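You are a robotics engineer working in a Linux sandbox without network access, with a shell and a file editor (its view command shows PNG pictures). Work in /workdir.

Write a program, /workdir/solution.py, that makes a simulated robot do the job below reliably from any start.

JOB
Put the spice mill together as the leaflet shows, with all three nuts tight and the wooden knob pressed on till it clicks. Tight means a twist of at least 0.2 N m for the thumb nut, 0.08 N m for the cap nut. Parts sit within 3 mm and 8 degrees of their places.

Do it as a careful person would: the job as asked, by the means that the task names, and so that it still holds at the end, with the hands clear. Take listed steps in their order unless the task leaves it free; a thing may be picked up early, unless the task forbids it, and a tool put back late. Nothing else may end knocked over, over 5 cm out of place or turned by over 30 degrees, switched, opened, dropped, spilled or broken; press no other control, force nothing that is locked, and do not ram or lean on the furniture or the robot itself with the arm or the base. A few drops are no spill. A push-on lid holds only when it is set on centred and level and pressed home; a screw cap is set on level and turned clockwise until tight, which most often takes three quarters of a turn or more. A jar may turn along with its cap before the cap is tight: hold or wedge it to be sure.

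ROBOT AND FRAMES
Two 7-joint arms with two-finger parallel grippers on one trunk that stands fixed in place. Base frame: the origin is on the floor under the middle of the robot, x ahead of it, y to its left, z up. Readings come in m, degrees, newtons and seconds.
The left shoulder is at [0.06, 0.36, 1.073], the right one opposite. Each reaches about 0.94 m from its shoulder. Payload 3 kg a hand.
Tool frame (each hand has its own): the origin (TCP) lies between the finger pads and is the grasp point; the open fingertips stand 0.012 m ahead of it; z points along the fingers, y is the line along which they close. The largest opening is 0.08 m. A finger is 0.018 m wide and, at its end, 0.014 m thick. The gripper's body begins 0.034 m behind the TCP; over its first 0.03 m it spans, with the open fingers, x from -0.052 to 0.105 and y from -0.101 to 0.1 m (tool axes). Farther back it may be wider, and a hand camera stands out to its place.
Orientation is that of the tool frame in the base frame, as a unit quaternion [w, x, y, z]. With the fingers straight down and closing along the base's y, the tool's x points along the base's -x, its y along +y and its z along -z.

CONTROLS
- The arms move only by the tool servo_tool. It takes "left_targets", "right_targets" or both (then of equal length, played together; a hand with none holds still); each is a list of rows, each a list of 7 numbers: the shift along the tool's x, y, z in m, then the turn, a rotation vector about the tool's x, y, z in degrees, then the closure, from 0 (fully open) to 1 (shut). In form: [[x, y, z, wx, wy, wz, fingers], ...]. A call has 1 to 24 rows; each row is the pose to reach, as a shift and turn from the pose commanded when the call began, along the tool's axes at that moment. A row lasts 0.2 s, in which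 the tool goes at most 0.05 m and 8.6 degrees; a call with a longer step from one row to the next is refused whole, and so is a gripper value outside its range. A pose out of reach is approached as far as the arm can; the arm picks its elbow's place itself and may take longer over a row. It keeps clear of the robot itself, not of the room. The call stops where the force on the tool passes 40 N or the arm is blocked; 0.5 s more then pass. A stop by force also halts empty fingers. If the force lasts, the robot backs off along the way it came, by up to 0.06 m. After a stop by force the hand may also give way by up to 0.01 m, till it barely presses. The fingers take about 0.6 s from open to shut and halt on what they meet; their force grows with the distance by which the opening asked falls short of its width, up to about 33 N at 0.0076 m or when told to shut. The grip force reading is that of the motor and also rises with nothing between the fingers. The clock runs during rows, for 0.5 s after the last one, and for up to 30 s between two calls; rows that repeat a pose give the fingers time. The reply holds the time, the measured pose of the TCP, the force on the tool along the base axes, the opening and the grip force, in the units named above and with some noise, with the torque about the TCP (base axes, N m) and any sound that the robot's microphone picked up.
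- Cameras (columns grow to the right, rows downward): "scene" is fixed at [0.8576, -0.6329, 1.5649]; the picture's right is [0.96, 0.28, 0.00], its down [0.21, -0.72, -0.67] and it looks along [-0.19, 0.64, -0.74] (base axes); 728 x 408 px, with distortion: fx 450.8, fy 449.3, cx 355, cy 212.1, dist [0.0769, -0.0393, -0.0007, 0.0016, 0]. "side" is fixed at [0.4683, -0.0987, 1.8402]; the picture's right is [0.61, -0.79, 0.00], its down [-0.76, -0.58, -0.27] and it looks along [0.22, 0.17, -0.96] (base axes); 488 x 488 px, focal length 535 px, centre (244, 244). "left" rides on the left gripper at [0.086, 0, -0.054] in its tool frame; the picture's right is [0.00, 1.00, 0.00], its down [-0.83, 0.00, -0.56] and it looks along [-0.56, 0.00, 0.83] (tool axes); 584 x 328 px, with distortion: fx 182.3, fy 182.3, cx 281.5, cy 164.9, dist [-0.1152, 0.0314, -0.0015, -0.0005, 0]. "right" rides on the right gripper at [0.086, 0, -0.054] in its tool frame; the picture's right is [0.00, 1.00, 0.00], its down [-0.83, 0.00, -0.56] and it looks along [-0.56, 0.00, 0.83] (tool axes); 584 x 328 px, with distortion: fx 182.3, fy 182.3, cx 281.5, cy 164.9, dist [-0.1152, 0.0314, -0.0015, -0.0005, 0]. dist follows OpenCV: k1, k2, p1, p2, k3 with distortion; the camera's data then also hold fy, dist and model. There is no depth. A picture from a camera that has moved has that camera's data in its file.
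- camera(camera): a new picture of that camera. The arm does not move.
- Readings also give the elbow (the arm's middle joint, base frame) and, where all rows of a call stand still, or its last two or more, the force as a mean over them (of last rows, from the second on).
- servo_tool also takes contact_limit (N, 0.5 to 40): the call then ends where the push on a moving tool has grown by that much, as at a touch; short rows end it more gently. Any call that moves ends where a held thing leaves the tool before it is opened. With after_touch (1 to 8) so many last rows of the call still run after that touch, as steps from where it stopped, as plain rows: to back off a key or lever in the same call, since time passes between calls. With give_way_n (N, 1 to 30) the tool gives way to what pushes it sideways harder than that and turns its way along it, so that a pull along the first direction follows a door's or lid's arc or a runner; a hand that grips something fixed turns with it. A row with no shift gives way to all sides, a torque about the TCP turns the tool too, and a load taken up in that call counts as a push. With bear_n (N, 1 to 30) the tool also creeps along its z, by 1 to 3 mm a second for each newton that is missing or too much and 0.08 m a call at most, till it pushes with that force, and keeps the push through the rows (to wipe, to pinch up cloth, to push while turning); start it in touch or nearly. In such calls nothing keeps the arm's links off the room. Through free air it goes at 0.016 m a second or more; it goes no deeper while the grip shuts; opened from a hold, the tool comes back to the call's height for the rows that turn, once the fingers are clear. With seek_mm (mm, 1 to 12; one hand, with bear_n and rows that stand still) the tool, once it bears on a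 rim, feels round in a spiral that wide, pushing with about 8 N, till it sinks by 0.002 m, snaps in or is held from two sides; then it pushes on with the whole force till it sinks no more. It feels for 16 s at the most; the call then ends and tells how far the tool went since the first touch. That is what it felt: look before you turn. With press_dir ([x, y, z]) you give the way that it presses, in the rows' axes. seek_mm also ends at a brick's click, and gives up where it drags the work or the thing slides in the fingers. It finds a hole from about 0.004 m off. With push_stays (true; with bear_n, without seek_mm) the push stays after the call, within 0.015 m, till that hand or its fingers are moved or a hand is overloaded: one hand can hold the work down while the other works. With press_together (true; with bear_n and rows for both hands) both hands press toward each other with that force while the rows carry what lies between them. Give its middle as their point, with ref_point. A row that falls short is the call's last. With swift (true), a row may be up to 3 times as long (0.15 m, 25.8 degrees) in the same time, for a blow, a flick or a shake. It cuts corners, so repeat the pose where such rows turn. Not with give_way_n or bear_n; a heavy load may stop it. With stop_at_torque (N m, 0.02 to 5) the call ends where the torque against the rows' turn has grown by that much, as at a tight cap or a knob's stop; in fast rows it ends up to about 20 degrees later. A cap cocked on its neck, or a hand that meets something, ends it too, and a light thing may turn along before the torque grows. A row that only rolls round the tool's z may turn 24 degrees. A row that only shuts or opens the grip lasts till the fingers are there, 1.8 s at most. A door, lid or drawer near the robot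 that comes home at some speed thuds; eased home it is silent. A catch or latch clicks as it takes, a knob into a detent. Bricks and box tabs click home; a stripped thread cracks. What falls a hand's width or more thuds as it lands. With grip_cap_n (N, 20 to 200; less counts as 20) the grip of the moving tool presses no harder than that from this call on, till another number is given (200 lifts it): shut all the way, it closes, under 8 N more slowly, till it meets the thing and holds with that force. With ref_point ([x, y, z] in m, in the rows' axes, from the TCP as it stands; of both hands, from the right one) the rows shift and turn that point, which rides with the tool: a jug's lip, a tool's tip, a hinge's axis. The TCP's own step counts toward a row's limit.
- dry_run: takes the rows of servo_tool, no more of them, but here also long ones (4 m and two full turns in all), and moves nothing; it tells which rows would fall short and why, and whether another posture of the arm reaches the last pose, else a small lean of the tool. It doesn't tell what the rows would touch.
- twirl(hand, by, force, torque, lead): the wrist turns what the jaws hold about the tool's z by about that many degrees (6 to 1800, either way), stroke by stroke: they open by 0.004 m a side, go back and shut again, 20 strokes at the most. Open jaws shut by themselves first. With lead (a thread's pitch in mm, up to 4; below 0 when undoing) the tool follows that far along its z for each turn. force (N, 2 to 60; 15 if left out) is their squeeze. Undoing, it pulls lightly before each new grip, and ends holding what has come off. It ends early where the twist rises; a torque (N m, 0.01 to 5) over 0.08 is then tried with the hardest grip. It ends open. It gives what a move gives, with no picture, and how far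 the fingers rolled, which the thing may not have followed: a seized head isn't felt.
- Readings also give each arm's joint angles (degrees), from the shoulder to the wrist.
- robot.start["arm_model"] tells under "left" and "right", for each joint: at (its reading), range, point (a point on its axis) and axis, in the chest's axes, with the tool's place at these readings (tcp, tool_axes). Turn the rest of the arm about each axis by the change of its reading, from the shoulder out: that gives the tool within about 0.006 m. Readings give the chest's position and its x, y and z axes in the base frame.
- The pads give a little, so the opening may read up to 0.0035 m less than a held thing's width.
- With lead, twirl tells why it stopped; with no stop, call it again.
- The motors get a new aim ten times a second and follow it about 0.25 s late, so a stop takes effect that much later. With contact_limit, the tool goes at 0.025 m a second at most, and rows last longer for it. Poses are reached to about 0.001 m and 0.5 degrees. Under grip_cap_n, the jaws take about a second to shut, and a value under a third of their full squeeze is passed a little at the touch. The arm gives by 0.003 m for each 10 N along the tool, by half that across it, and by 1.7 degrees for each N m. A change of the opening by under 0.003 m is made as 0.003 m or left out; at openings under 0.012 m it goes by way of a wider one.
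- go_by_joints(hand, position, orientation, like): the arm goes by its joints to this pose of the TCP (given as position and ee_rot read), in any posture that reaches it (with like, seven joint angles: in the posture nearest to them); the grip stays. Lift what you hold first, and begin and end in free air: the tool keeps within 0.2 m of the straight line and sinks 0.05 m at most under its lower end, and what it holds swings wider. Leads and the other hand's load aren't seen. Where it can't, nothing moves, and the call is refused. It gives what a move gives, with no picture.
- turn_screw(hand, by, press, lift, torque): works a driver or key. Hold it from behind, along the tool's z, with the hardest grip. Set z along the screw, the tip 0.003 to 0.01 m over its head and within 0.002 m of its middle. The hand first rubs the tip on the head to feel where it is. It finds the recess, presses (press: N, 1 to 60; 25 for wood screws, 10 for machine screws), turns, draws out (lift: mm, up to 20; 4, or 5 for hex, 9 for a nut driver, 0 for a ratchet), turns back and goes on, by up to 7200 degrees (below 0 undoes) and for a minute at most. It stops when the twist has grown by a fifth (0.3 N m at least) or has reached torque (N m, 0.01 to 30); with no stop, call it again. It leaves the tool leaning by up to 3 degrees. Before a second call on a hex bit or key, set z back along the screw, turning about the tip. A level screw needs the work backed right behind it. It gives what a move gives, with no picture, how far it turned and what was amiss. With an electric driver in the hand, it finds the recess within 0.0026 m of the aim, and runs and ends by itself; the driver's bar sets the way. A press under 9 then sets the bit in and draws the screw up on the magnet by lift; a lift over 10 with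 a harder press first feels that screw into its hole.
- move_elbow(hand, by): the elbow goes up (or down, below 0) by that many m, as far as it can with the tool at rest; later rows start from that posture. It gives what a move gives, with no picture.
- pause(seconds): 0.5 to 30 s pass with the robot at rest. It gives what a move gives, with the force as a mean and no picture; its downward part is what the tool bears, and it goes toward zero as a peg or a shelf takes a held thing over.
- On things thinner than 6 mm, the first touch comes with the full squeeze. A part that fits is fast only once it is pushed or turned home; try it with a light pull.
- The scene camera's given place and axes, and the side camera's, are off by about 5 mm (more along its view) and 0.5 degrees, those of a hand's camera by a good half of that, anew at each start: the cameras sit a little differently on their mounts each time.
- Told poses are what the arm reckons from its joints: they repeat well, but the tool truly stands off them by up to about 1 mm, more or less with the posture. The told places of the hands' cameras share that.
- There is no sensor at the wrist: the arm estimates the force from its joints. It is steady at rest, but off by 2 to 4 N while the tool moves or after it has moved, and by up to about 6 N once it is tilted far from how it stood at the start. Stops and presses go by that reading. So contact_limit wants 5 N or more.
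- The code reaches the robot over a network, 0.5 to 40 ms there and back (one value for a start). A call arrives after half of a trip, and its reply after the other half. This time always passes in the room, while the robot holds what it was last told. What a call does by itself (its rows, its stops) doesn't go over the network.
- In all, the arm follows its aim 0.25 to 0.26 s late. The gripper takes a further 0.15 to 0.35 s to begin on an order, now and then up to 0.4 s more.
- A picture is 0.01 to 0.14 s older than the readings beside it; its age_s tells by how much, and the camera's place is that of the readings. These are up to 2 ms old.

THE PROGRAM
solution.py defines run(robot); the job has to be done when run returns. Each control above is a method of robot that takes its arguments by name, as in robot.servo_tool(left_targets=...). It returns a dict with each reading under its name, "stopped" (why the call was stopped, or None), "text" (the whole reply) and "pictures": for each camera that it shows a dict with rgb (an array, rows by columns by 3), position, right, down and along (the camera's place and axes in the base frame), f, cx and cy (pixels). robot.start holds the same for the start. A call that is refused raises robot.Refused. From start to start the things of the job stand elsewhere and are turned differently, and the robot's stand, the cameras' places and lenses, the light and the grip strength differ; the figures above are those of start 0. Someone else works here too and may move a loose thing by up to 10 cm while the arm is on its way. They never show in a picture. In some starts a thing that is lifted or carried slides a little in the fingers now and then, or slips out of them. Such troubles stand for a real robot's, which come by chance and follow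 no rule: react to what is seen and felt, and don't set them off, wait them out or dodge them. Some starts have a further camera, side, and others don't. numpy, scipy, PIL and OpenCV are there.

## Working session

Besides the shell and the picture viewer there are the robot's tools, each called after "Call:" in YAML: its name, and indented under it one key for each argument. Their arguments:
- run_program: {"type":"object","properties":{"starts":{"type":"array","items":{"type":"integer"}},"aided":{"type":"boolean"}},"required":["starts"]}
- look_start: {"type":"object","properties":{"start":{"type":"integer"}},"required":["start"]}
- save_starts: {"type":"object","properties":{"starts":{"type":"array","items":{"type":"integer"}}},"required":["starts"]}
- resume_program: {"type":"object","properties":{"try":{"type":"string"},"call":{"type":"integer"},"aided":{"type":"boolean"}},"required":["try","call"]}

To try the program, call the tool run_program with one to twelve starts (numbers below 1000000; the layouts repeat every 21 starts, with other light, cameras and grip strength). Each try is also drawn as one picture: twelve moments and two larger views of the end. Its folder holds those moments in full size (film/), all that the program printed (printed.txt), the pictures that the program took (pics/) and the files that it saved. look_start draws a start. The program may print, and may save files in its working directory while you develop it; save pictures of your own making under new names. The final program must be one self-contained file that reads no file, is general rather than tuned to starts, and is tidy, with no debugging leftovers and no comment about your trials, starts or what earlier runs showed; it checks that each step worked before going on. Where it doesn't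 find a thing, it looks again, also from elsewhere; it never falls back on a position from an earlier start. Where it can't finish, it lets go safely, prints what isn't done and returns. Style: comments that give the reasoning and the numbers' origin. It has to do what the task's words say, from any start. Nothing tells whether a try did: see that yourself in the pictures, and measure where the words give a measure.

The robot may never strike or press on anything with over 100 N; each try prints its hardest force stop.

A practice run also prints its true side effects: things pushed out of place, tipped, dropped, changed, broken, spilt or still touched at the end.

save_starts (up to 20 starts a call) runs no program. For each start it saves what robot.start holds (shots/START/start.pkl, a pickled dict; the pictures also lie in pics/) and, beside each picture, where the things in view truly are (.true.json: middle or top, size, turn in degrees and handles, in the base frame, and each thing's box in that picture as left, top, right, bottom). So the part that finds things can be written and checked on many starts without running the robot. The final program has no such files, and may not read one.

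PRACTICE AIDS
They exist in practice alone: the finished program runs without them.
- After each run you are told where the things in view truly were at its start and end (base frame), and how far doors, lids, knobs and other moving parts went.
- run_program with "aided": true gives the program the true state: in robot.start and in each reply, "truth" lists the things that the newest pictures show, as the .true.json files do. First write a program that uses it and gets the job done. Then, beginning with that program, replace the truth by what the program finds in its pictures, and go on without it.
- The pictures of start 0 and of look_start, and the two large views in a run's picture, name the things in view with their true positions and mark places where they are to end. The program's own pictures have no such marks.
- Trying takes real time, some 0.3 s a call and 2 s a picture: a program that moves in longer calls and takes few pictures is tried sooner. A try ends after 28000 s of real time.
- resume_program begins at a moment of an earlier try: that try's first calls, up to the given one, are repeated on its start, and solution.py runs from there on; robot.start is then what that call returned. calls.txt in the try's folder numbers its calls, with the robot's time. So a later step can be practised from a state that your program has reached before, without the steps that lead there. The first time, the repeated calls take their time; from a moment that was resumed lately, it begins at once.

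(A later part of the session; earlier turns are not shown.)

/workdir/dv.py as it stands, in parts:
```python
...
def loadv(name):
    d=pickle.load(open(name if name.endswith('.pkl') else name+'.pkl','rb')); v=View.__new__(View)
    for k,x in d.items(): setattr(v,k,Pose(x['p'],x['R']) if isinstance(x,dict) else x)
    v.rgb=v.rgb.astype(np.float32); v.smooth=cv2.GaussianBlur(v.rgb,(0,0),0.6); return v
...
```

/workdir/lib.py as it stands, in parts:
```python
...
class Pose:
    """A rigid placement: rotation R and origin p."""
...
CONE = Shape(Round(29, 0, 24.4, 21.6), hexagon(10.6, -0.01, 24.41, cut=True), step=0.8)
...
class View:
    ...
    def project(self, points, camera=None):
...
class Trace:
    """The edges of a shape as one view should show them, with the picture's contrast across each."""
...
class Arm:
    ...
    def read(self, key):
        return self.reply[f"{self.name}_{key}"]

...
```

```bash
cd /workdir; cat src/i_job.py
```

```text
def spiral(step, rings):
    """Offsets round a point, nearest first."""
    return [heading(360 * (k + 0.5 * ring) / (6 * ring)) * step * ring for ring in range(1, rings + 1) for k in range(6 * ring)]


class Job(Eyes):
    """The handling of the parts."""

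    keep_clear = np.zeros((0, 3))

    def feasible(self, options, pose):
        """The first of the plans in options, for a part at pose, that the arm's joints allow."""
        for plan in options[:40:4]:
            if all(plan.arm.posture(place @ plan.grip) is not None for place in (pose, plan.goal)):
                return plan
        return None

    def free_spots(self, part, cloud):
        """Places on the table where part can be set down with room round it, the best first."""
        spots = np.array([(x, y, TABLE) for x in range(630, 800, 20) for y in range(-320, 381, 20)], float)
        free = cKDTree(cloud[:, :2]).query(spots[:, :2])[0] - flat(part.shape.high - part.shape.low) / 2
        merit = np.minimum(free, 50) - 0.05 * np.linalg.norm(spots - part.pose.p, axis=1)
        chosen = []
        for index in np.argsort(-merit):
            if free[index] > 5 and all(flat(spots[index] - spot) > 50 for spot in chosen):
                chosen.append(spots[index])
        return chosen

    def staging(self, part, takes, seat, way, keep_clear):
        """A plan that sets part down at a free spot from which it can be brought to seat."""
        cloud = self.cloud(part)
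        middle = (part.shape.low + part.shape.high) / 2 * [1, 1, 0]
        spins = sorted(range(0, part.period, 20), key=lambda spin: abs(wrap(spin, part.period)))
        for spot in self.free_spots(part, np.vstack([cloud, keep_clear])):
            options = []
            for spin in spins if part.period > 90 else [0]:
                goal = Pose.upright(spot, part.pose.yaw + spin) @ Pose(-middle)
                first = plans(part, takes, goal, cloud)
                if first:
                    second = plans(part, grips(self.arms, part, goal, cloud, part.holds), seat, cloud, way) if seat else []
                    if second or not seat:
                        options.append((first[0].cost + (second[0].cost if seat else 0), first, second, goal))
            for _, first, second, goal in sorted(options, key=lambda option: option[0])[:3]:
                plan = self.feasible(first, part.pose)
                if plan and (not seat or self.feasible(second, goal)):
                    return plan
        raise Mishap(f"there is no place to set the {part.name} down")

    def grasp(self, part, plan):
        """Close the fingers on part as plan says. False if it stands elsewhere than was thought, so that it needs a new plan."""
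        arm, thought = plan.arm, part.pose
        arm.fingers(opening_for(plan.width))
        self.travel(arm, (part.pose @ plan.grip).shifted(Z * 48), part.pose @ plan.grip)
        self.confirm(arm, part, 6)
        if flat(part.pose.p - thought.p) > 4 or abs(wrap(part.pose.yaw - thought.yaw)) > 8:
            return False
        for height in (22, 0):
            if not arm.move((part.pose @ plan.grip).shifted(Z * height), step=5, contact_limit=7):
                raise Mishap(f"the fingers did not get down to the {part.name}")
            self.confirm(arm, part, 1.5)
        arm.settle(part.pose @ plan.grip)
        arm.fingers(0)
        if abs(arm.width - plan.width) > 2.5:
            raise Mishap(f"the fingers did not get the {part.name}")
        return True

    def pick(self, part, plan):
        """Grasp part and lift it."""
        if not self.grasp(part, plan):
            return False
        # The pads have drawn the part to their middle and, if it has flats, into line with them.
        arm = plan.arm
        held = arm.pose.inverse() @ part.pose
        arm.load, arm.held, part.pose = part, held.shifted(Y * (plan.grip.inverse().p[1] - held.p[1])), None
        self.carry(arm, arm.pose.shifted(Z * 25))
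        return True

    def carry(self, arm, goal, limit=10):
        """Move the held part slowly, through a tight place."""
        if not arm.move(goal, step=5, contact_limit=limit):
            raise Mishap(f"the {arm.load.name} was held up or lost")

    def release(self, arm, way=Z, by=50):
        """Open the jaws a little and draw the hand away."""
        part, arm.load = arm.load, None
        part.pose = arm.pose @ arm.held
        arm.fingers(arm.width + 6)
        if not arm.move(arm.pose.shifted(way * by), step=5, contact_limit=10):
            raise Mishap(f"the hand caught on something as it left the {part.name}")

    def lower(self, arm, tool, beyond=2.5):
        """Go down to tool until something bears the part; returns how far over tool that was."""
        for _ in range(4):
            before = arm.pose.p[2]
            arm.move(tool.shifted(-Z * beyond), step=4, contact_limit=6)
            if arm.width < 1.5:
                raise Mishap(f"the {arm.load.name} was lost")
            if arm.pose.p[2] < tool.p[2] + 1 or arm.pose.p[2] > before - 0.6:
                break
        return arm.pose.p[2] - tool.p[2]

    def set_down(self, arm, goal):
        """Stand the held part on the table."""
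        part, tool = arm.load, goal @ arm.held.inverse()
        self.travel(arm, tool.shifted(Z * 30), tool)
        self.lower(arm, tool, 1.0)
        self.release(arm)
        part.pose = Pose.upright([*part.pose.p[:2], TABLE], part.pose.yaw)

    def insert(self, arm, seat, short=0.0):
        """Lower the held part onto seat, given in the case's axes, or to short over it."""
        part = arm.load
        tool = self.case.pose @ seat @ arm.held.inverse()
        self.travel(arm, tool.shifted(Z * (part.entry + 8)), tool)
        self.sight(arm)
        goal = self.case.pose @ seat
        tool = goal @ arm.held.inverse()
        over, offset, spin = part.entry, np.zeros(3), 0
        offsets, spins = spiral(0.9, 3), [10, -10, 20, -20, 30]
        while True:
            aim = tool.turned(Z, spin, goal.p).shifted(offset)
            arm.settle(aim.shifted(Z * (over + 2 if short >= 0 else part.entry + 2)), 0.5)
            over = self.lower(arm, aim.shifted(Z * min(short, 0)), 2.5) + min(short, 0)
            self.note("insert", arm, part, over, offset, spin)
            if over < short + 2:
                return
            if not offsets:
                raise Mishap(f"the {part.name} does not go onto its place")
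            arm.move(arm.pose.shifted(Z * (2 if short >= 0 else 13)))
            if part.key is not None and abs(over - part.key) < 3 and spins:
                spin = spins.pop(0)
            else:
                offset, spin = offsets.pop(0), 0

    def slide_in(self, arm, seat):
        """Slide the held drawer into its slot, and push it home."""
        drawer = arm.load
        self.travel(arm, *(self.case.pose @ seat.shifted(by) @ arm.held.inverse() for by in ([0, -90, 12], [0, -90, 0], [0, 0, 0])))
        self.sight(arm)
        # The slot is hardly 1.5 mm higher than the drawer, so its far end, tipped down by a degree, rides in on the base plate.
        tipped = seat.shifted(Z * 0.8).turned(X, -1.0)
        for across, up in ((0, 0), (0.9, 0), (-0.9, 0), (0, -1), (0, 1), (1.8, 0), (-1.8, 0), (1, -1), (-1, -1), (1, 1), (-1, 1), (0, 2), (0, -2)):
            def tool(out):
                return self.case.pose @ tipped.shifted(X * across - Y * out + Z * up) @ arm.held.inverse()
            arm.settle(tool(86), 0.5)
            entered = arm.move(tool(72), step=2.5, contact_limit=6)
            self.note("slide", arm, drawer, entered, across, up)
            if arm.width < 1.5:
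                raise Mishap("the drawer was lost")
            if entered:
                break
        else:
            raise Mishap("the drawer does not go into its slot")
        # The fingers stand 10 mm ahead of the drawer's front panel, so they let go 14 mm out.
        arm.move(self.case.pose @ seat.shifted(X * across - Y * 14 + Z * (up + 0.2)) @ arm.held.inverse(), step=4, contact_limit=7)
        self.note("slid", arm, drawer, (self.case.pose @ seat).inverse()((arm.pose @ arm.held).p))
        into = self.case.pose.R[:, 1]
        self.release(arm, -into, 40)
        arm.fingers(36)
        home = self.case.pose @ seat @ Pose([0, -8.5 - 14.9, 36], pointing(90, 45))
        arm.move(home.shifted(-into * 35))
        arm.move(home.shifted(into * 1.5), step=3, contact_limit=6)
        out = (home.p - arm.pose.p) @ into
        self.note("pushed", arm, drawer, out)
        drawer.pose = (self.case.pose @ seat).shifted(-into * max(out, 0))
        arm.move(arm.pose.shifted(-into * 25))
        if out > 3.5:
            raise Mishap("the drawer is not home")

    def takes(self, part, holds):
        return grips(self.arms, part, part.pose, self.cloud(part), holds)

    def set_aside(self, part, keep_clear, seat=None, way=Z):
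        """Move part to a free spot, away from the points of keep_clear."""
        for _ in range(4):
            plan = self.staging(part, self.takes(part, [*part.holds, *part.spare_holds]), seat, way, keep_clear)
            self.note("plan", part, plan)
            if self.pick(part, plan):
                return self.set_down(plan.arm, plan.goal)

    def loose(self, *but):
        return [part for part in self.standing(*but) if part.holds and not part.seated]

    def clear_way(self, swept, *but):
        """Set aside the loose parts that stand within 4 mm of the points of swept."""
        tree = cKDTree(swept)
        for part in self.loose(*but):
            if tree.query(part.pose(part.shape.skin))[0].min() < 4:
                self.set_aside(part, swept)

    def rake(self, bar):
        """The bridge can be pinched only from the side or from above, where the arm's reach is short.
        Fingers that point outward reach farther: they go down behind it and draw it nearer."""
        out = bar.pose.R[:, 1] * np.sign(bar.pose.R[0, 1])
        fixed = self.cloud(*self.loose())
        pull = next((d for d in range(10, 150, 10) if grips(self.arms, bar, bar.pose.shifted(-out * d), fixed, bar.holds)), 140) + 10
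        skin = bar.pose(BRIDGE.skin)
        self.clear_way(np.vstack([skin - out * d for d in range(0, pull + 22, 4)]), bar)
        cloud, options = self.cloud(bar), []
        for arm, tilt, along in itertools.product(self.arms, (25, 35, 45), (0, -12, 12)):
            # The fingertips' lowest corners run 2 mm over the table, and their backs meet the bar's upper edge.
            sin, cos = np.sin(np.radians(tilt)), np.cos(np.radians(tilt))
            touch = Pose(bar.pose(X * along) + out * (13 + 8 * sin / cos + 9 * cos - 12 * sin) + Z * (2 + 9 * sin + 12 * cos), pointing(bearing(out), tilt))
            cost = max(effort(arm, touch.shifted(out * d), 60, cloud) for d in (8, -pull / 2, -pull))
            options.append((cost + tilt / 20 + abs(along) / 10, arm, bar.pose.inverse() @ touch))
        cost, arm, touch = min(options, key=lambda option: option[0])
        self.note("rake", arm, pull, cost)
        if cost == np.inf:
            raise Mishap("the bridge is out of reach")
        arm.fingers(60)
        self.travel(arm, (bar.pose @ touch).shifted(out * 8 + Z * 45))
        self.confirm(arm, bar, 6)
        touch = bar.pose @ touch
        done = arm.move(touch.shifted(out * 8), touch.shifted(-out * pull), step=5, contact_limit=10)
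        bar.pose = bar.pose.shifted(out * min(0, (arm.pose.p - touch.p) @ out))
        arm.move(arm.pose.shifted(out * 4), arm.pose.shifted(out * 4 + Z * 45))
        if not done:
            raise Mishap("the bridge could not be drawn nearer")
        self.confirm(arm, bar, 8)

    def make_room(self, part):
        """Move the neighbour that keeps the hand from part, or draw part nearer."""
        for other in sorted(self.loose(part), key=lambda other: flat(other.pose.p - part.pose.p))[:3]:
            if grips(self.arms, part, part.pose, self.cloud(part, other), part.holds):
                return self.set_aside(other, part.pose(part.shape.skin))
        if part.shape is not BRIDGE:
            raise Mishap(f"no hand can get at the {part.name}")
        self.rake(part)

    def fetch(self, part, seat, way=Z):
        """Get part into a hand, held so that it can go to seat; returns the plan."""
        for _ in range(8):
            takes = self.takes(part, part.holds)
            plan = self.feasible(plans(part, takes, seat, self.cloud(part), way), part.pose)
            self.note("plan", part, plan)
            if plan:
                if self.pick(part, plan):
                    return plan
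            elif takes or self.takes(part, part.spare_holds):
                self.set_aside(part, self.keep_clear, seat, way)
            else:
                self.make_room(part)
        raise Mishap(f"the {part.name} could not be taken")

    def draw_case(self):
        """Nuts are turned by the upright left hand, which reaches 795 mm from its shoulder. If a stud stands farther off,
        slide the case nearer by the wall beside the drawer's slot: pulled higher up, it would tip."""
        case, shoulder = self.case.pose, self.arms[0].shoulder
        hovers = case([[STUDS[0], 0, 216], [STUDS[1], 0, 216], [0, 0, 248]])

        def reach(shift):
            return max(stretch(shoulder, Pose(point + shift, pointing(0))) for point in hovers)

        if reach(0) < 713:
            return
        plate, holder = case(CASE.skin[CASE.skin[:, 2] < 30]), cKDTree(self.parts["holder"].pose(HOLDER.skin))
        shifts = (heading(way) * by for by in range(6, 46, 3) for way in (160, 170, 150, 180, 190, 200))
        shift = next((shift for shift in shifts if reach(shift) < 709 and holder.query(plate + shift)[0].min() > 5), None)
        if shift is None:
            raise Mishap("the case stands too far off")
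        front, out = case @ Pose([0, -52, 14]), -case.R[:, 1]
        self.clear_way(np.vstack([*(plate + shift * share for share in (0.5, 1, 1.3)),
                                  *(front.shifted(shift * share + out * 110)(DRAWER.skin) for share in (0, 1))]))
        # At these tilts the fingers get so far into the slot, under its upper edge.
        grips = [front @ Pose([x, depth, 16.7], pointing(90, tilt)) for x in (-45.4, 45.4) for tilt, depth in ((55, 8), (50, 6), (45, 3))]
        cloud = self.cloud(self.case)
        cost, arm, grip = min(((max(effort(arm, grip.shifted(by), 45, cloud, out) for by in (0, shift)), arm, grip)
                               for arm in self.arms for grip in grips if gap(grip, hand_boxes(45)[8:], case(CASE.skin)) > 4), key=lambda option: option[0])
        grip = case.inverse() @ grip
        self.note("draw", arm, shift, cost, grip)
        arm.fingers(45)
        self.travel(arm, (case @ grip).shifted(out * 45 + Z * 20), case @ grip, (case @ grip).shifted(shift + out * 45))
        self.see_case(arm)
        grip = self.case.pose @ grip
        if not arm.move(grip.shifted(out * 30), grip, step=5, contact_limit=7):
            raise Mishap("the fingers did not get at the case")
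        arm.fingers(0)
        before = arm.pose
        arm.move(before.shifted(shift + 5 * unit(shift)), step=3, contact_limit=35)
        self.note("drawn", arm, shift, arm.pose.p - before.p)
        arm.fingers(45)
        self.move_case(self.case.pose.shifted((arm.pose.p - before.p) * [1, 1, 0] - 3 * unit(shift)))
        arm.move(arm.pose.shifted(out * 30), arm.pose.shifted(out * 45 + Z * 20), step=5, contact_limit=10)
        self.see_case(arm, 12)

    def over_nut(self, nut, toward, alone=True):
        """Bring the upright left hand's open fingers round nut, with the camera toward that bearing."""
        arm = self.arms[0]
        arm.fingers(36)
        tool = Pose(nut.pose([0, 0, 17]), pointing(toward))
        (self.travel if alone else self.go)(arm, tool.shifted(Z * 43), tool)
        self.see_case(arm)
        self.confirm(arm, nut, 1.5)
        tool = Pose(nut.pose([0, 0, 17]), tool.R)
        if not arm.move(tool, step=5, contact_limit=7):
            raise Mishap(f"the fingers did not get round the {nut.name}")
        arm.settle(tool, 0.4)
        return arm, tool

    def tighten(self, nut, torque):
        """Run a nut that sits on the start of its thread down, and tighten it."""
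        arm, tool = self.over_nut(nut, bearing(nut.pose.p - self.arms[0].shoulder) + 130)
        for by, force in ((900, 15), (900, 15), (360, 15), (120, 60), (120, 60), (120, 60), (120, 60)):
            arm.reply = self.robot.twirl(hand=arm.name, by=by, force=force, torque=torque, lead=1.0)
            self.note("twirl", arm, arm.winding(arm.pose) - arm.winding(tool), arm.reply["stopped"])
            tell(self, nut.name)
        nut.pose = self.case.pose @ nut.seat
        arm.move(arm.pose.shifted(Z * 45), step=5, contact_limit=10)

    def fence(self, crank):
        """The right tool's pose that has the far end of a crank at that pose between its fingers, clear of a hand on the cap nut.
        Until the cap nut is down, that end hangs up to 19 mm low."""
        easy = bearing(self.arms[1].shoulder - crank.p) + 50
        return Pose(crank([85, 0, -2]), turn(Z, easy + np.clip(wrap(crank.yaw - easy), -16, 16))) @ Pose(X * 5, pointing(0, -55))

    def tighten_cap(self, cap, torque):
        """The shaft would turn along with the cap nut, so the right hand keeps the crank from turning."""
        right, crank = self.arms[1], self.parts["crank"].pose
        fence = self.fence(crank)
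        out = heading(fence.yaw)
        right.fingers(70)
        self.travel(right, fence.shifted(out * 25 + Z * 40), fence)
        if not right.move(fence, step=5, contact_limit=7):
            raise Mishap("the fingers did not get round the crank")
        right.fingers(26)
        self.note("fenced", right)
        self.working = list(self.arms)
        arm, tool = self.over_nut(cap, fence.yaw + 180 + 45, alone=False)
        for k in range(24):
            arm.reply = self.robot.twirl(hand=arm.name, by=90, force=15, torque=torque, lead=1.0)
            arm.move(Pose([*tool.p[:2], max(arm.pose.p[2], tool.p[2] - 6)], tool.R))
        probe(self)
        cap.pose = self.case.pose @ cap.seat
        arm.move(arm.pose.shifted(Z * 45), step=5, contact_limit=10)
        right.fingers(50)
        right.move(fence.shifted(out * 40), step=5, contact_limit=10)

    def see_crank(self, arm, reach):
        """Take the turn of the mounted crank anew."""
        crank, view = self.parts["crank"], arm.look()
        hiding = [(part.shape, part.pose) for part in self.standing(crank) if part.seated and part.pose.p[2] > crank.pose.p[2]]
        pose, quality = fit([view], CRANK, crank.pose, [("spin", Z, reach)], hiding)
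        self.note("confirm", view, crank, pose, quality)
        if quality < 0.4:
            raise Mishap("the crank is not where it was")
        crank.pose = pose
        if self.parts["knob"].seated:
            self.parts["knob"].pose = pose @ Pose([85, 0, 10])

    def aim_crank(self):
        """Turn the crank by the tight cap nut until it points along the bridge, as on the leaflet."""
        crank, cap, arm = self.parts["crank"], self.parts["cap nut"], self.arms[0]
        for _ in range(4):
            self.travel(arm, Pose(cap.pose([0, 0, 60]), pointing(crank.pose.yaw + 180)))
            self.see_case(arm)
            self.see_crank(arm, 12)
            by = wrap(self.case.pose.yaw - crank.pose.yaw)
            if abs(by) < 3:
                return
            _, tool = self.over_nut(cap, crank.pose.yaw + 180)
            arm.fingers(0)
            arm.move(tool.turned(Z, by), contact_limit=15)
            crank.pose = crank.pose.turned(Z, wrap(arm.winding(arm.pose) - arm.winding(tool)))
            arm.fingers(36)
            arm.move(arm.pose.shifted(Z * 43), step=5, contact_limit=10)
        raise Mishap("the crank does not stay where it is turned")

    def mount(self, part):
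        """Bring part to its seat."""
        seat, case = part.seat, self.case.pose
        if part.name in ("cone", "crank"):
            seat = seat.turned(Z, wrap(self.parts["shaft"].pose.yaw - case.yaw, 60))
        if part.name == "crank":
            seat = min((seat.turned(Z, spin) for spin in (0, -60, 60)), key=lambda seat: abs(wrap((case @ seat).yaw - bearing(self.arms[1].shoulder - case.p) - 50)))
        if part.name == "knob":
            seat = case.inverse() @ self.parts["crank"].pose @ Pose([85, 0, 10])
        if part.name == "drawer":
            out = case @ seat.shifted(-Y * 92)
            self.keep_clear = np.vstack([out.shifted(case.R[:, 1] * d)(part.shape.skin) for d in (-28, 0, 40)])
            self.clear_way(self.keep_clear, part)
            plan = self.fetch(part, case @ seat.shifted(-Y * 14), -case.R[:, 1])
            self.slide_in(plan.arm, seat)
            self.keep_clear = np.zeros((0, 3))
        else:
            plan = self.fetch(part, case @ seat)
            arm, seat = plan.arm, case.inverse() @ plan.goal
            self.insert(arm, seat, part.short)
            yaw = (arm.pose @ arm.held).yaw
            if part.shape is KNOB:
                self.press(arm, seat)
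            else:
                self.release(arm)
            part.pose = Pose.upright(self.case.pose(seat.p + Z * part.short), yaw)
        part.seated = True
```

```bash
cd /workdir; cat dv.py y1.py y2.py tv.py ed.py mk.sh
```

```text
# ---------- dev harness ----------
import json, pickle, time, traceback
NAMES={'mill case':('case',(0,0,0)),'spice drawer':('drawer',(0,-28,0)),'mill shaft':('shaft',(0,0,0)),'cone burr':('cone',(0,0,0)),'ring burr':('ring',(0,0,0)),
 'brass hopper':('hopper',(0,0,0)),'iron bridge':('bridge',(0,0,0)),'bronze bush':('bush',(0,0,0)),'spacer ring':('spacer',(0,0,0)),'crank arm':('crank',(-42,0,0)),
 'thumb nut':('thumb nut',(0,0,0)),'cap nut':('cap nut',(0,0,0)),'wooden knob':('knob',(0,0,0)),'shaft holder':('holder',(0,0,0)),'mill leaflet':('leaflet',(0,0,0))}
ORDER=['drawer','shaft','cone','ring','hopper','bridge','bush','thumb nut','second thumb nut','spacer','crank','cap nut','knob']
def truth(*rs):
    T={}; seen=set()
    for r in rs:
      for t in r.get('truth') or []:
        k=(t['name'],tuple(t['centre']))
        if t['name'] in NAMES and k not in seen:
            seen.add(k); n,off=NAMES[t['name']]
            P=Pose.upright([t['centre'][0]*1000,t['centre'][1]*1000,t['foot_top_z'][0]*1000],t['yaw'])@Pose(off); P.tilt=t['tilt']; P.top=t['foot_top_z'][1]*1000; P.raw=t
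            T['second '+n if n in T and n=='thumb nut' else n]=P
    return T
def show(P): return f"{P.p.round(1)} yaw {P.yaw:.1f} lean {P.lean:.1f}"
def keep(v,name):
    pickle.dump({k:(dict(p=x.p,R=x.R) if isinstance(x,Pose) else x) for k,x in v.__dict__.items() if k not in('smooth','cache')}|{'rgb':v.rgb.astype(np.uint8)},open(name+'.pkl','wb'))
def loadv(name):
    d=pickle.load(open(name if name.endswith('.pkl') else name+'.pkl','rb')); v=View.__new__(View)
    for k,x in d.items(): setattr(v,k,Pose(x['p'],x['R']) if isinstance(x,dict) else x)
    v.rgb=v.rgb.astype(np.float32); v.smooth=cv2.GaussianBlur(v.rgb,(0,0),0.6); return v
def overlay(v,items,name,s=3):
    im=cv2.resize(v.rgb.astype(np.uint8),None,fx=s,fy=s,interpolation=cv2.INTER_CUBIC)
    for sh,pose in items:
        t=Trace(v,sh,pose,3,[i for i in items if i[0] is not sh])
        if len(t.points)==0: continue
        f,w=t.peaks(1.0)
        for (a,b),k in zip((t.pixels+0.5)*s-0.5,w*(abs(f)<1)): cv2.circle(im,(int(round(a)),int(round(b))),1,(0,255,0) if k>0.2 else (255,0,255),-1)
    cv2.imwrite(name+'.png',im[...,::-1])
def state(a):
    r=a.reply; stop=(r['stopped'] or '').split(':',1)[-1][:50]
    extra={k:v for k,v in r.items() if not k.startswith(('left_','right_','chest','stop')) and k not in('t','text','pictures','truth','arm_model') and 'allow a turn' not in k}
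    return f"t={r['t']:.0f} p={a.pose.p.round(1)} F={a.force.round(1)} Mz={a.read('moment')[2]:.2f} w={a.width:.1f} g={a.squeeze} {stop} {extra or ''}"
COUNT=[0]
def note(self,what,*x):
    COUNT[0]+=1; n=COUNT[0]
    if what=='plan':
        p,q=x; print(f"plan {p.name} at {show(p.pose)}:",q and f"{q.arm.name} cost {q.cost:.1f} tilt {180-q.grip.lean:.0f} wind {q.arm.winding(p.pose@q.grip):.0f}->{q.arm.winding(q.goal@q.grip):.0f} goal {show(q.goal)} t={q.arm.reply['t']:.0f} J={np.round(q.arm.read('joint angles')).astype(int)}")
    elif what=='confirm':
        v,p,pose,q=x; print(f"  #{n} confirm {p.name} moved {(pose.p-p.pose.p)[:2].round(1)} {wrap(pose.yaw-p.pose.yaw):.1f} q {q:.2f}"); v.meta=(p.name,pose.p,pose.R); keep(v,f"v{n:03d}_confirm_{p.name}")
    elif what=='sight':
        v,a,pose,q,case,cq=x; p0=a.pose@a.held; print(f"  #{n} sight {a.load.name} moved {(pose.p-p0.p).round(1)} {wrap(pose.yaw-p0.yaw):.1f} q {q:.2f} | case {(case.p-self.case.pose.p).round(1)} {wrap(case.yaw-self.case.pose.yaw):.1f} q {cq:.2f} w={a.width:.1f}")
        v.meta=(a.load.name,p0.p,p0.R,case.p,case.R); keep(v,f"v{n:03d}_sight_{a.load.name}")
    elif what=='mount':
        a,case,q=x; print('mount',a.name,a.mount.p.round(2),Rotation.from_matrix(a.mount.R).as_rotvec(degrees=True).round(2),show(case),round(q,2))
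    else:
        print(' ',what,*[state(i) if isinstance(i,Arm) else i.name if isinstance(i,Part) else show(i) if isinstance(i,Pose) else np.round(i,2) if isinstance(i,(float,np.ndarray)) else i for i in x])
Bench.note=note
def alltruth(robot,*cams):
    rs=[]
    for c in cams or ('scene','side'):
        try: rs.append(robot.camera(camera=c))
        except robot.Refused: pass
    return truth(*rs)
def tell(job,*names,cams=()):
    T=alltruth(job.robot,*cams)
    for n in names:
        for m in T:
            if m.endswith(n.replace('second ','')):
                P=T[m]; C=T.get('case',job.case.pose); print('    truth',m,P.p.round(1),'tilt',P.tilt,'| in case',(C.inverse()@P).p.round(1),round(wrap(P.yaw-C.yaw)))
    return T
def true_survey(job,T,names=None):
    for n,p in job.parts.items():
        if not p.seated and n in T and (names is None or n in names) and 'thumb' not in n: p.pose=Pose.upright([*T[n].p[:2],TABLE+7*(n=='shaft')],T[n].yaw)
    loose=[T[n] for n in T if 'thumb' in n and T[n].p[2]<800]
    for n in('thumb nut','second thumb nut'):
        if not job.parts[n].seated and loose: P=loose.pop(0); job.parts[n].pose=Pose.upright([*P.p[:2],TABLE],P.yaw)
def dump(job,name):
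    pickle.dump(dict(parts={n:(p.pose and (p.pose.p,p.pose.R),p.seated) for n,p in job.parts.items()},arms=[(a.mount.p,a.mount.R,a.load and a.load.name,a.held and (a.held.p,a.held.R)) for a in job.arms],working=[a.name for a in job.working]),open(name+'.state','wb'))
    print('   dumped',name,'t',max(a.reply['t'] for a in job.arms))
def restore(job,d):
    for n,(P,s) in d['parts'].items():
        if n in job.parts: job.parts[n].pose=P and Pose(*P); job.parts[n].seated=s
    for a,(p,R,l,h) in zip(job.arms,d['arms']): a.mount=Pose(p,R); a.load=l and job.parts[l]; a.held=h and Pose(*h)
    job.working=[a for a in job.arms if a.name in d['working']]

import builtins
LOG=[]
def print(*a,**k):
    if not LOG: LOG.append(open('log.txt','w'))
    builtins.print(*a,file=LOG[0],flush=True)
def probe(job):
    robot=job.robot; L,R=job.arms; crank=job.parts['crank']
    tool=L.pose; t=np.cross(Z,heading(crank.pose.yaw))
    def rd():
        r=robot.pause(seconds=1.0); L.reply=r; R.reply=r
        return float(R.force@t*0.085), L.read('moment')[2]
    print('base',np.round([rd() for _ in range(3)],3).tolist(), [k for k in L.reply if 'mean' in k or 'moment' in k])
    for rep in range(3):
        L.move(tool); L.fingers(0); out=[]
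        for a in range(4,93,4):
            L.move(tool.turned(Z,-a)); out.append(rd())
        print('right',[round(o[0],3) for o in out]); print('left',[round(o[1],2) for o in out]); tell(job,'cap nut','crank','cone')
        L.fingers(36); print('open',rd())
    for q in (0.08,0.09,0.10,0.11,0.12,0.13):
        L.move(tool); t0=L.reply['t']; L.reply=robot.twirl(hand='left',by=90,force=15,torque=q,lead=1.0); print(q,round(L.reply['t']-t0),state(L),L.reply['stopped'])
def press(self,a,seat):
    tell(self,'knob','crank','cap nut'); P=a.pose
    for d in range(1,20):
        a.move(P.shifted(-Z*d),step=1); h=a.reply.get('heard'); a.reply=self.robot.pause(seconds=1); print('  press',d,h,state(a)); 
        if d%3==0 or h: tell(self,'knob','crank','cap nut','case')
        if h or a.force[2]>32: break
    a.move(P.shifted(Z*6),step=2); self.release(a); tell(self,'knob','crank','cap nut','case')
Job.press=press
def run(robot):
    job=Job(robot); L,R=job.arms; T=truth(robot.start); true_survey(job,T)
    for a in (R,L):
        job.calibrate(a); T.update(alltruth(robot,a.name)); true_survey(job,T,[n for n in T if n!='case'])
    try: work(job)
    except Exception: print(traceback.format_exc(),[state(a) for a in job.arms]); tell(job,'case','crank','cap nut')
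    builtins.print([n for n,p in job.parts.items() if p.holds and not p.seated])
def work(job):
    job.draw_case(); tell(job,'case')
    for n in ORDER:
        p=job.parts[n]
        for attempt in range(4):
            try: job.mount(p); tell(job,n); dump(job,n); break
            except Mishap as e:
                print('MISHAP',e,[state(a) for a in job.working]); a=job.working[0]
                if a.load and a.width>1.5: tell(job,n); return
                a.load=None; a.fingers(60); a.move(a.pose.shifted(Z*40)); T=tell(job,n); true_survey(job,T,[n])
                if T[n].tilt>10: return
        else: return
        if n=='second thumb nut':
            job.tighten(p,0.3); job.tighten(job.parts['thumb nut'],0.3)
        if n=='cap nut': job.tighten_cap(p,0.15); job.aim_crank(); tell(job,'crank','cap nut')
    job.aim_crank(); tell(job,'crank','knob','case')
    for a in job.arms: job.park(a)
def run(robot):
    job=Job(robot); L,R=job.arms; T=truth(robot.start); true_survey(job,T)
    k=0; views=[]
    for a,ys in ((R,(-300,-160,-20)),(L,(400,260,120))):
        a.fingers(80)
        for y in ys:
            job.travel(a,Pose([738,y,960],pointing(0,20)))
            r=robot.camera(camera=a.name); T.update({n:P for n,P in truth(r).items() if 'thumb' not in n or ('second thumb nut' not in T)})
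            views.append((a,View(r['pictures'][a.name],None,a.pose,a.width))); print(state(a),a.read('joint angles'))
        true_survey(job,T)
        for v in job.calibrate(a): keep(v,f'cal{k}'); k+=1
    for i,(a,v) in enumerate(views):
        v.camera=v.told@a.mount; keep(v,f'sv{i}')
    pickle.dump({n:(P.p,P.R,P.raw) for n,P in T.items()},open('truth.pkl','wb'))
    print(sorted(T))
import sys
exec(open('lib.py').read()); exec(open('dv.py').read())
out=sys.argv[1]; cols=int(sys.argv[2]); sc=float(sys.argv[3])
ims=[cv2.resize(loadv(f).rgb.astype(np.uint8),None,fx=sc,fy=sc,interpolation=cv2.INTER_CUBIC) for f in sys.argv[4:]]
while len(ims)%cols: ims.append(ims[0]*0)
cv2.imwrite(out,np.vstack([np.hstack(ims[i:i+cols]) for i in range(0,len(ims),cols)])[...,::-1])
def sub(f,a,b,cnt=1):
    f='src/'+f if not f.startswith(('dv','y','src')) else f
    s=open(f).read(); assert a in s,(f,a); open(f,'w').write(s.replace(a,b,cnt))
def between(f,a,b,new):
    f='src/'+f if not f.startswith(('dv','y','src')) else f
    s=open(f).read(); i=s.index(a); j=s.index(b,i+1) if b else len(s); open(f,'w').write(s[:i]+new+s[j:])
#!/bin/bash
cd /workdir; cat src/[a-y]_*.py > lib.py
```

View /workdir/runs/027_start12/film.png

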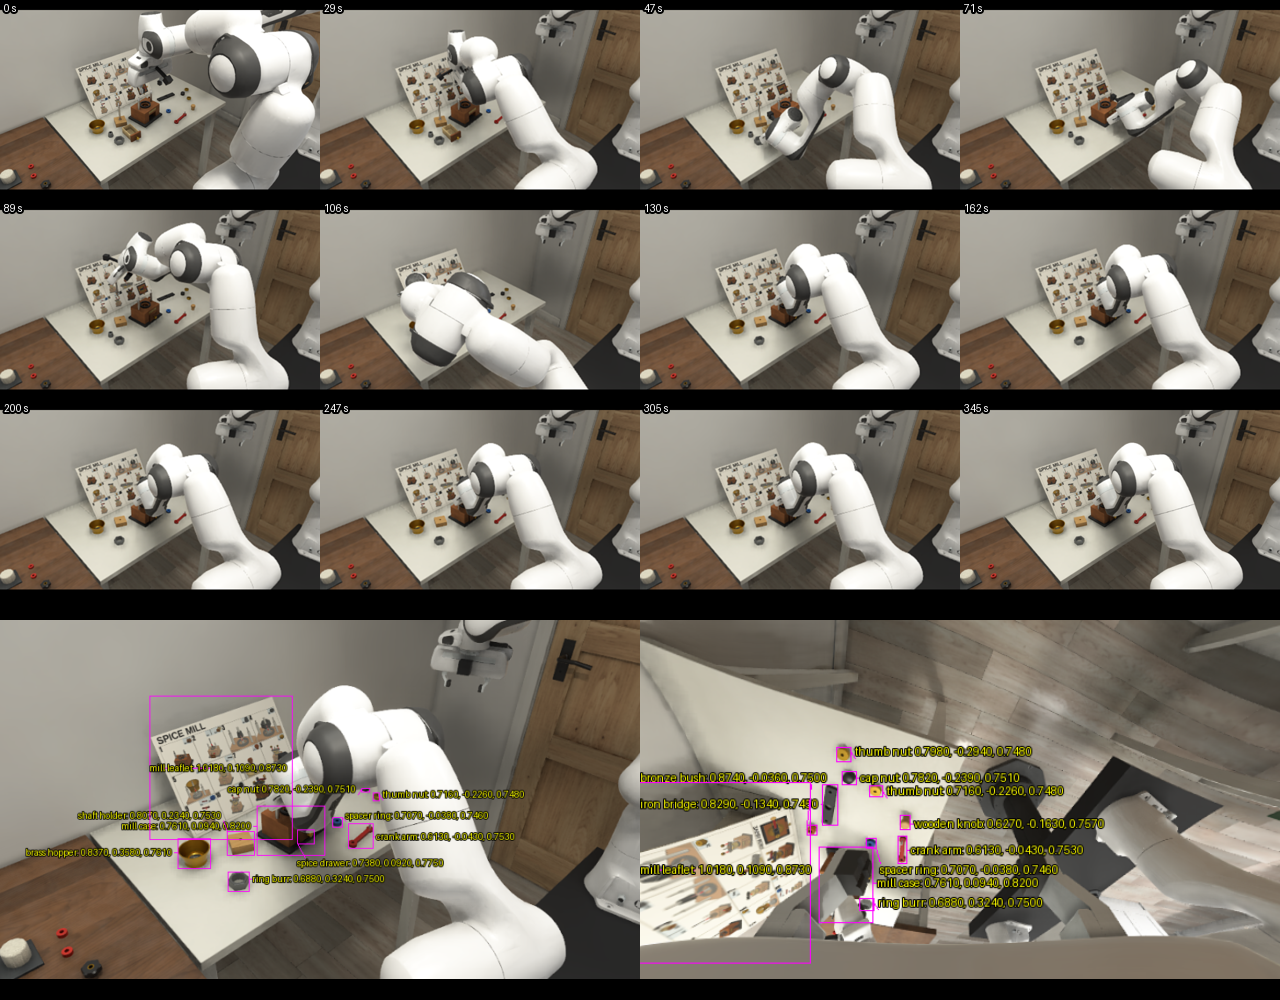

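```bash
cd /workdir; head -24 runs/027_start12/log.txt; ls runs/027_start12 runs/027_start10; ls tmp | head -80; tail -12 runs/027_start10/calls.txt | cut -c1-300
```

```text
mount right [ 1.65  3.68 -2.9 ] [ 0.06  0.41 -0.36] [757.8  95.5 740. ] yaw -80.8 lean 0.0 0.93
mount left [ 2.57  1.61 -5.38] [-0.54 -0.03  0.02] [758.   94.9 740. ] yaw -81.4 lean 0.0 0.91
    truth case [758.  96. 740.] tilt 0 | in case [0. 0. 0.] 0
plan drawer at [652.  250.5 740. ] yaw -93.0 lean 0.0: left cost 3.2 tilt 35 wind -3->9 goal [692.8  85.1 754. ] yaw -81.4 lean 0.0 t=35 J=[  41   33  -34  113  -65  -21 -109]
  #4 confirm drawer moved [-0.7 -0.2] 0.1 q 0.63
  #5 confirm drawer moved [ 1.1 -1.1] 0.2 q 0.63
  #6 confirm drawer moved [0.2 0.5] -1.1 q 0.61
  #7 sight drawer moved [-0.1 -0.8  0. ] 1.2 q 0.69 | case [0.4 0.4 0. ] 0.1 q 0.85 w=59.7
  slide t=58 p=[631.7  77.1 784.6] F=[-1.9  1.8  2. ] Mz=-0.09 w=59.7 g=35.7   drawer True 0 0
  slid t=62 p=[688.7  85.7 784. ] F=[-3.   0.4 -0.1] Mz=-0.01 w=59.7 g=35.7   drawer [ -0.07 -14.14  -0.03]
  pushed t=71 p=[682.5  83.5 790. ] F=[-1.3  1.6 -1. ] Mz=-0.07 w=35.7 g=0.0  the force on the tool changed by as much as was a  drawer 1.41
    truth drawer [707.3  87.6 754. ] tilt 0 | in case [  0.4 -51.3  14. ] 0
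   dumped drawer t 71.8
plan shaft at [807. 235. 747.] yaw -112.0 lean 0.0: left cost 0.6 tilt 35 wind 28->-1 goal [758.4  95.3 800.5] yaw -141.3 lean 0.0 t=72 J=[ 75  61 -55 116 -35 -12 -83]
  #12 confirm shaft moved [-0.  -1.5] 0.0 q 0.63
  #13 confirm shaft moved [-0.1  0.5] 0.0 q 0.74
  #14 confirm shaft moved [ 0.6 -0.2] 0.0 q 0.82
  #15 sight shaft moved [ 0.1 -1.   0. ] 0.0 q 0.72 | case [-0.4  0.8  0. ] 0.1 q 0.91 w=9.0
  insert t=97 p=[758.3  96.1 900.3] F=[-0.4  2.5  1.6] Mz=0.01 w=9.0 g=36.5  the force on the tool changed by as much as was a  shaft -0.6 [0. 0. 0.] 0
    truth shaft [758.  96. 800.] tilt 0 | in case [ 0.  0. 60.] -61
   dumped shaft t 100.7
plan cone at [754. 332. 740.] yaw -117.0 lean 0.0: left cost 5.9 tilt 42 wind -37->-1 goal [758.   96.1 824. ] yaw -81.1 lean 0.0 t=101 J=[  33   32  -14  104  -23   13 -137]
  #18 confirm cone moved [0.4 0.1] -0.6 q 0.76
  #19 confirm cone moved [-0.1 -0.8] 0.0 q 0.73
runs/027_start10:
calls.txt
film
film.png
log.txt
pics
printed.txt
solution.py
v004_confirm_crank.pkl
v005_confirm_crank.pkl
v006_confirm_crank.pkl

runs/027_start12:
calls.txt
drawer.state
film
film.png
log.txt
pics
printed.txt
shaft.state
solution.py
v004_confirm_drawer.pkl
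v005_confirm_drawer.pkl
v006_confirm_drawer.pkl
v007_sight_drawer.pkl
v012_confirm_shaft.pkl
v013_confirm_shaft.pkl
v014_confirm_shaft.pkl
v015_sight_shaft.pkl
v018_confirm_cone.pkl
v019_confirm_cone.pkl
v020_confirm_cone.pkl
v021_sight_cone.pkl
l.png
m.png
m2.png
model.py
o.png
st.py
53 69.6 s dry_run
54 75.0 s servo_tool
55 75.0 s camera
56 77.0 s servo_tool
57 78.7 s servo_tool
58 80.3 s servo_tool
59 83.0 s servo_tool
60 84.5 s servo_tool
61 85.6 s servo_tool
62 85.6 s camera
63 85.8 s camera
64 85.9 s camera
```

```bash
cd /workdir; cat > tmp/c1.py <<'E'
exec(open('lib.py').read()); exec(open('dv.py').read())
import sys
ims=[]
for f in ['v018_confirm_cone','v019_confirm_cone','v020_confirm_cone','v021_sight_cone']:
    v=loadv('runs/027_start12/'+f); P=Pose(v.meta[1],v.meta[2])
    c=v.project(P([0,0,15])); s=8
    im=cv2.resize(v.rgb.astype(np.uint8),None,fx=s,fy=s,interpolation=cv2.INTER_CUBIC)
    im2=im.copy()
    t=Trace(v,CONE,P,3)
    for (a,b) in (t.pixels+0.5)*s-0.5: cv2.circle(im2,(int(a),int(b)),1,(255,0,255),-1)
    x,y=(c*s).astype(int); ims.append(np.vstack([cv2.getRectSubPix(i,(400,400),(float(x),float(y))) for i in (im,im2)]))
cv2.imwrite('tmp/o.png',np.hstack(ims)[...,::-1])
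E
python tmp/c1.py
```

```text
(no output)
```

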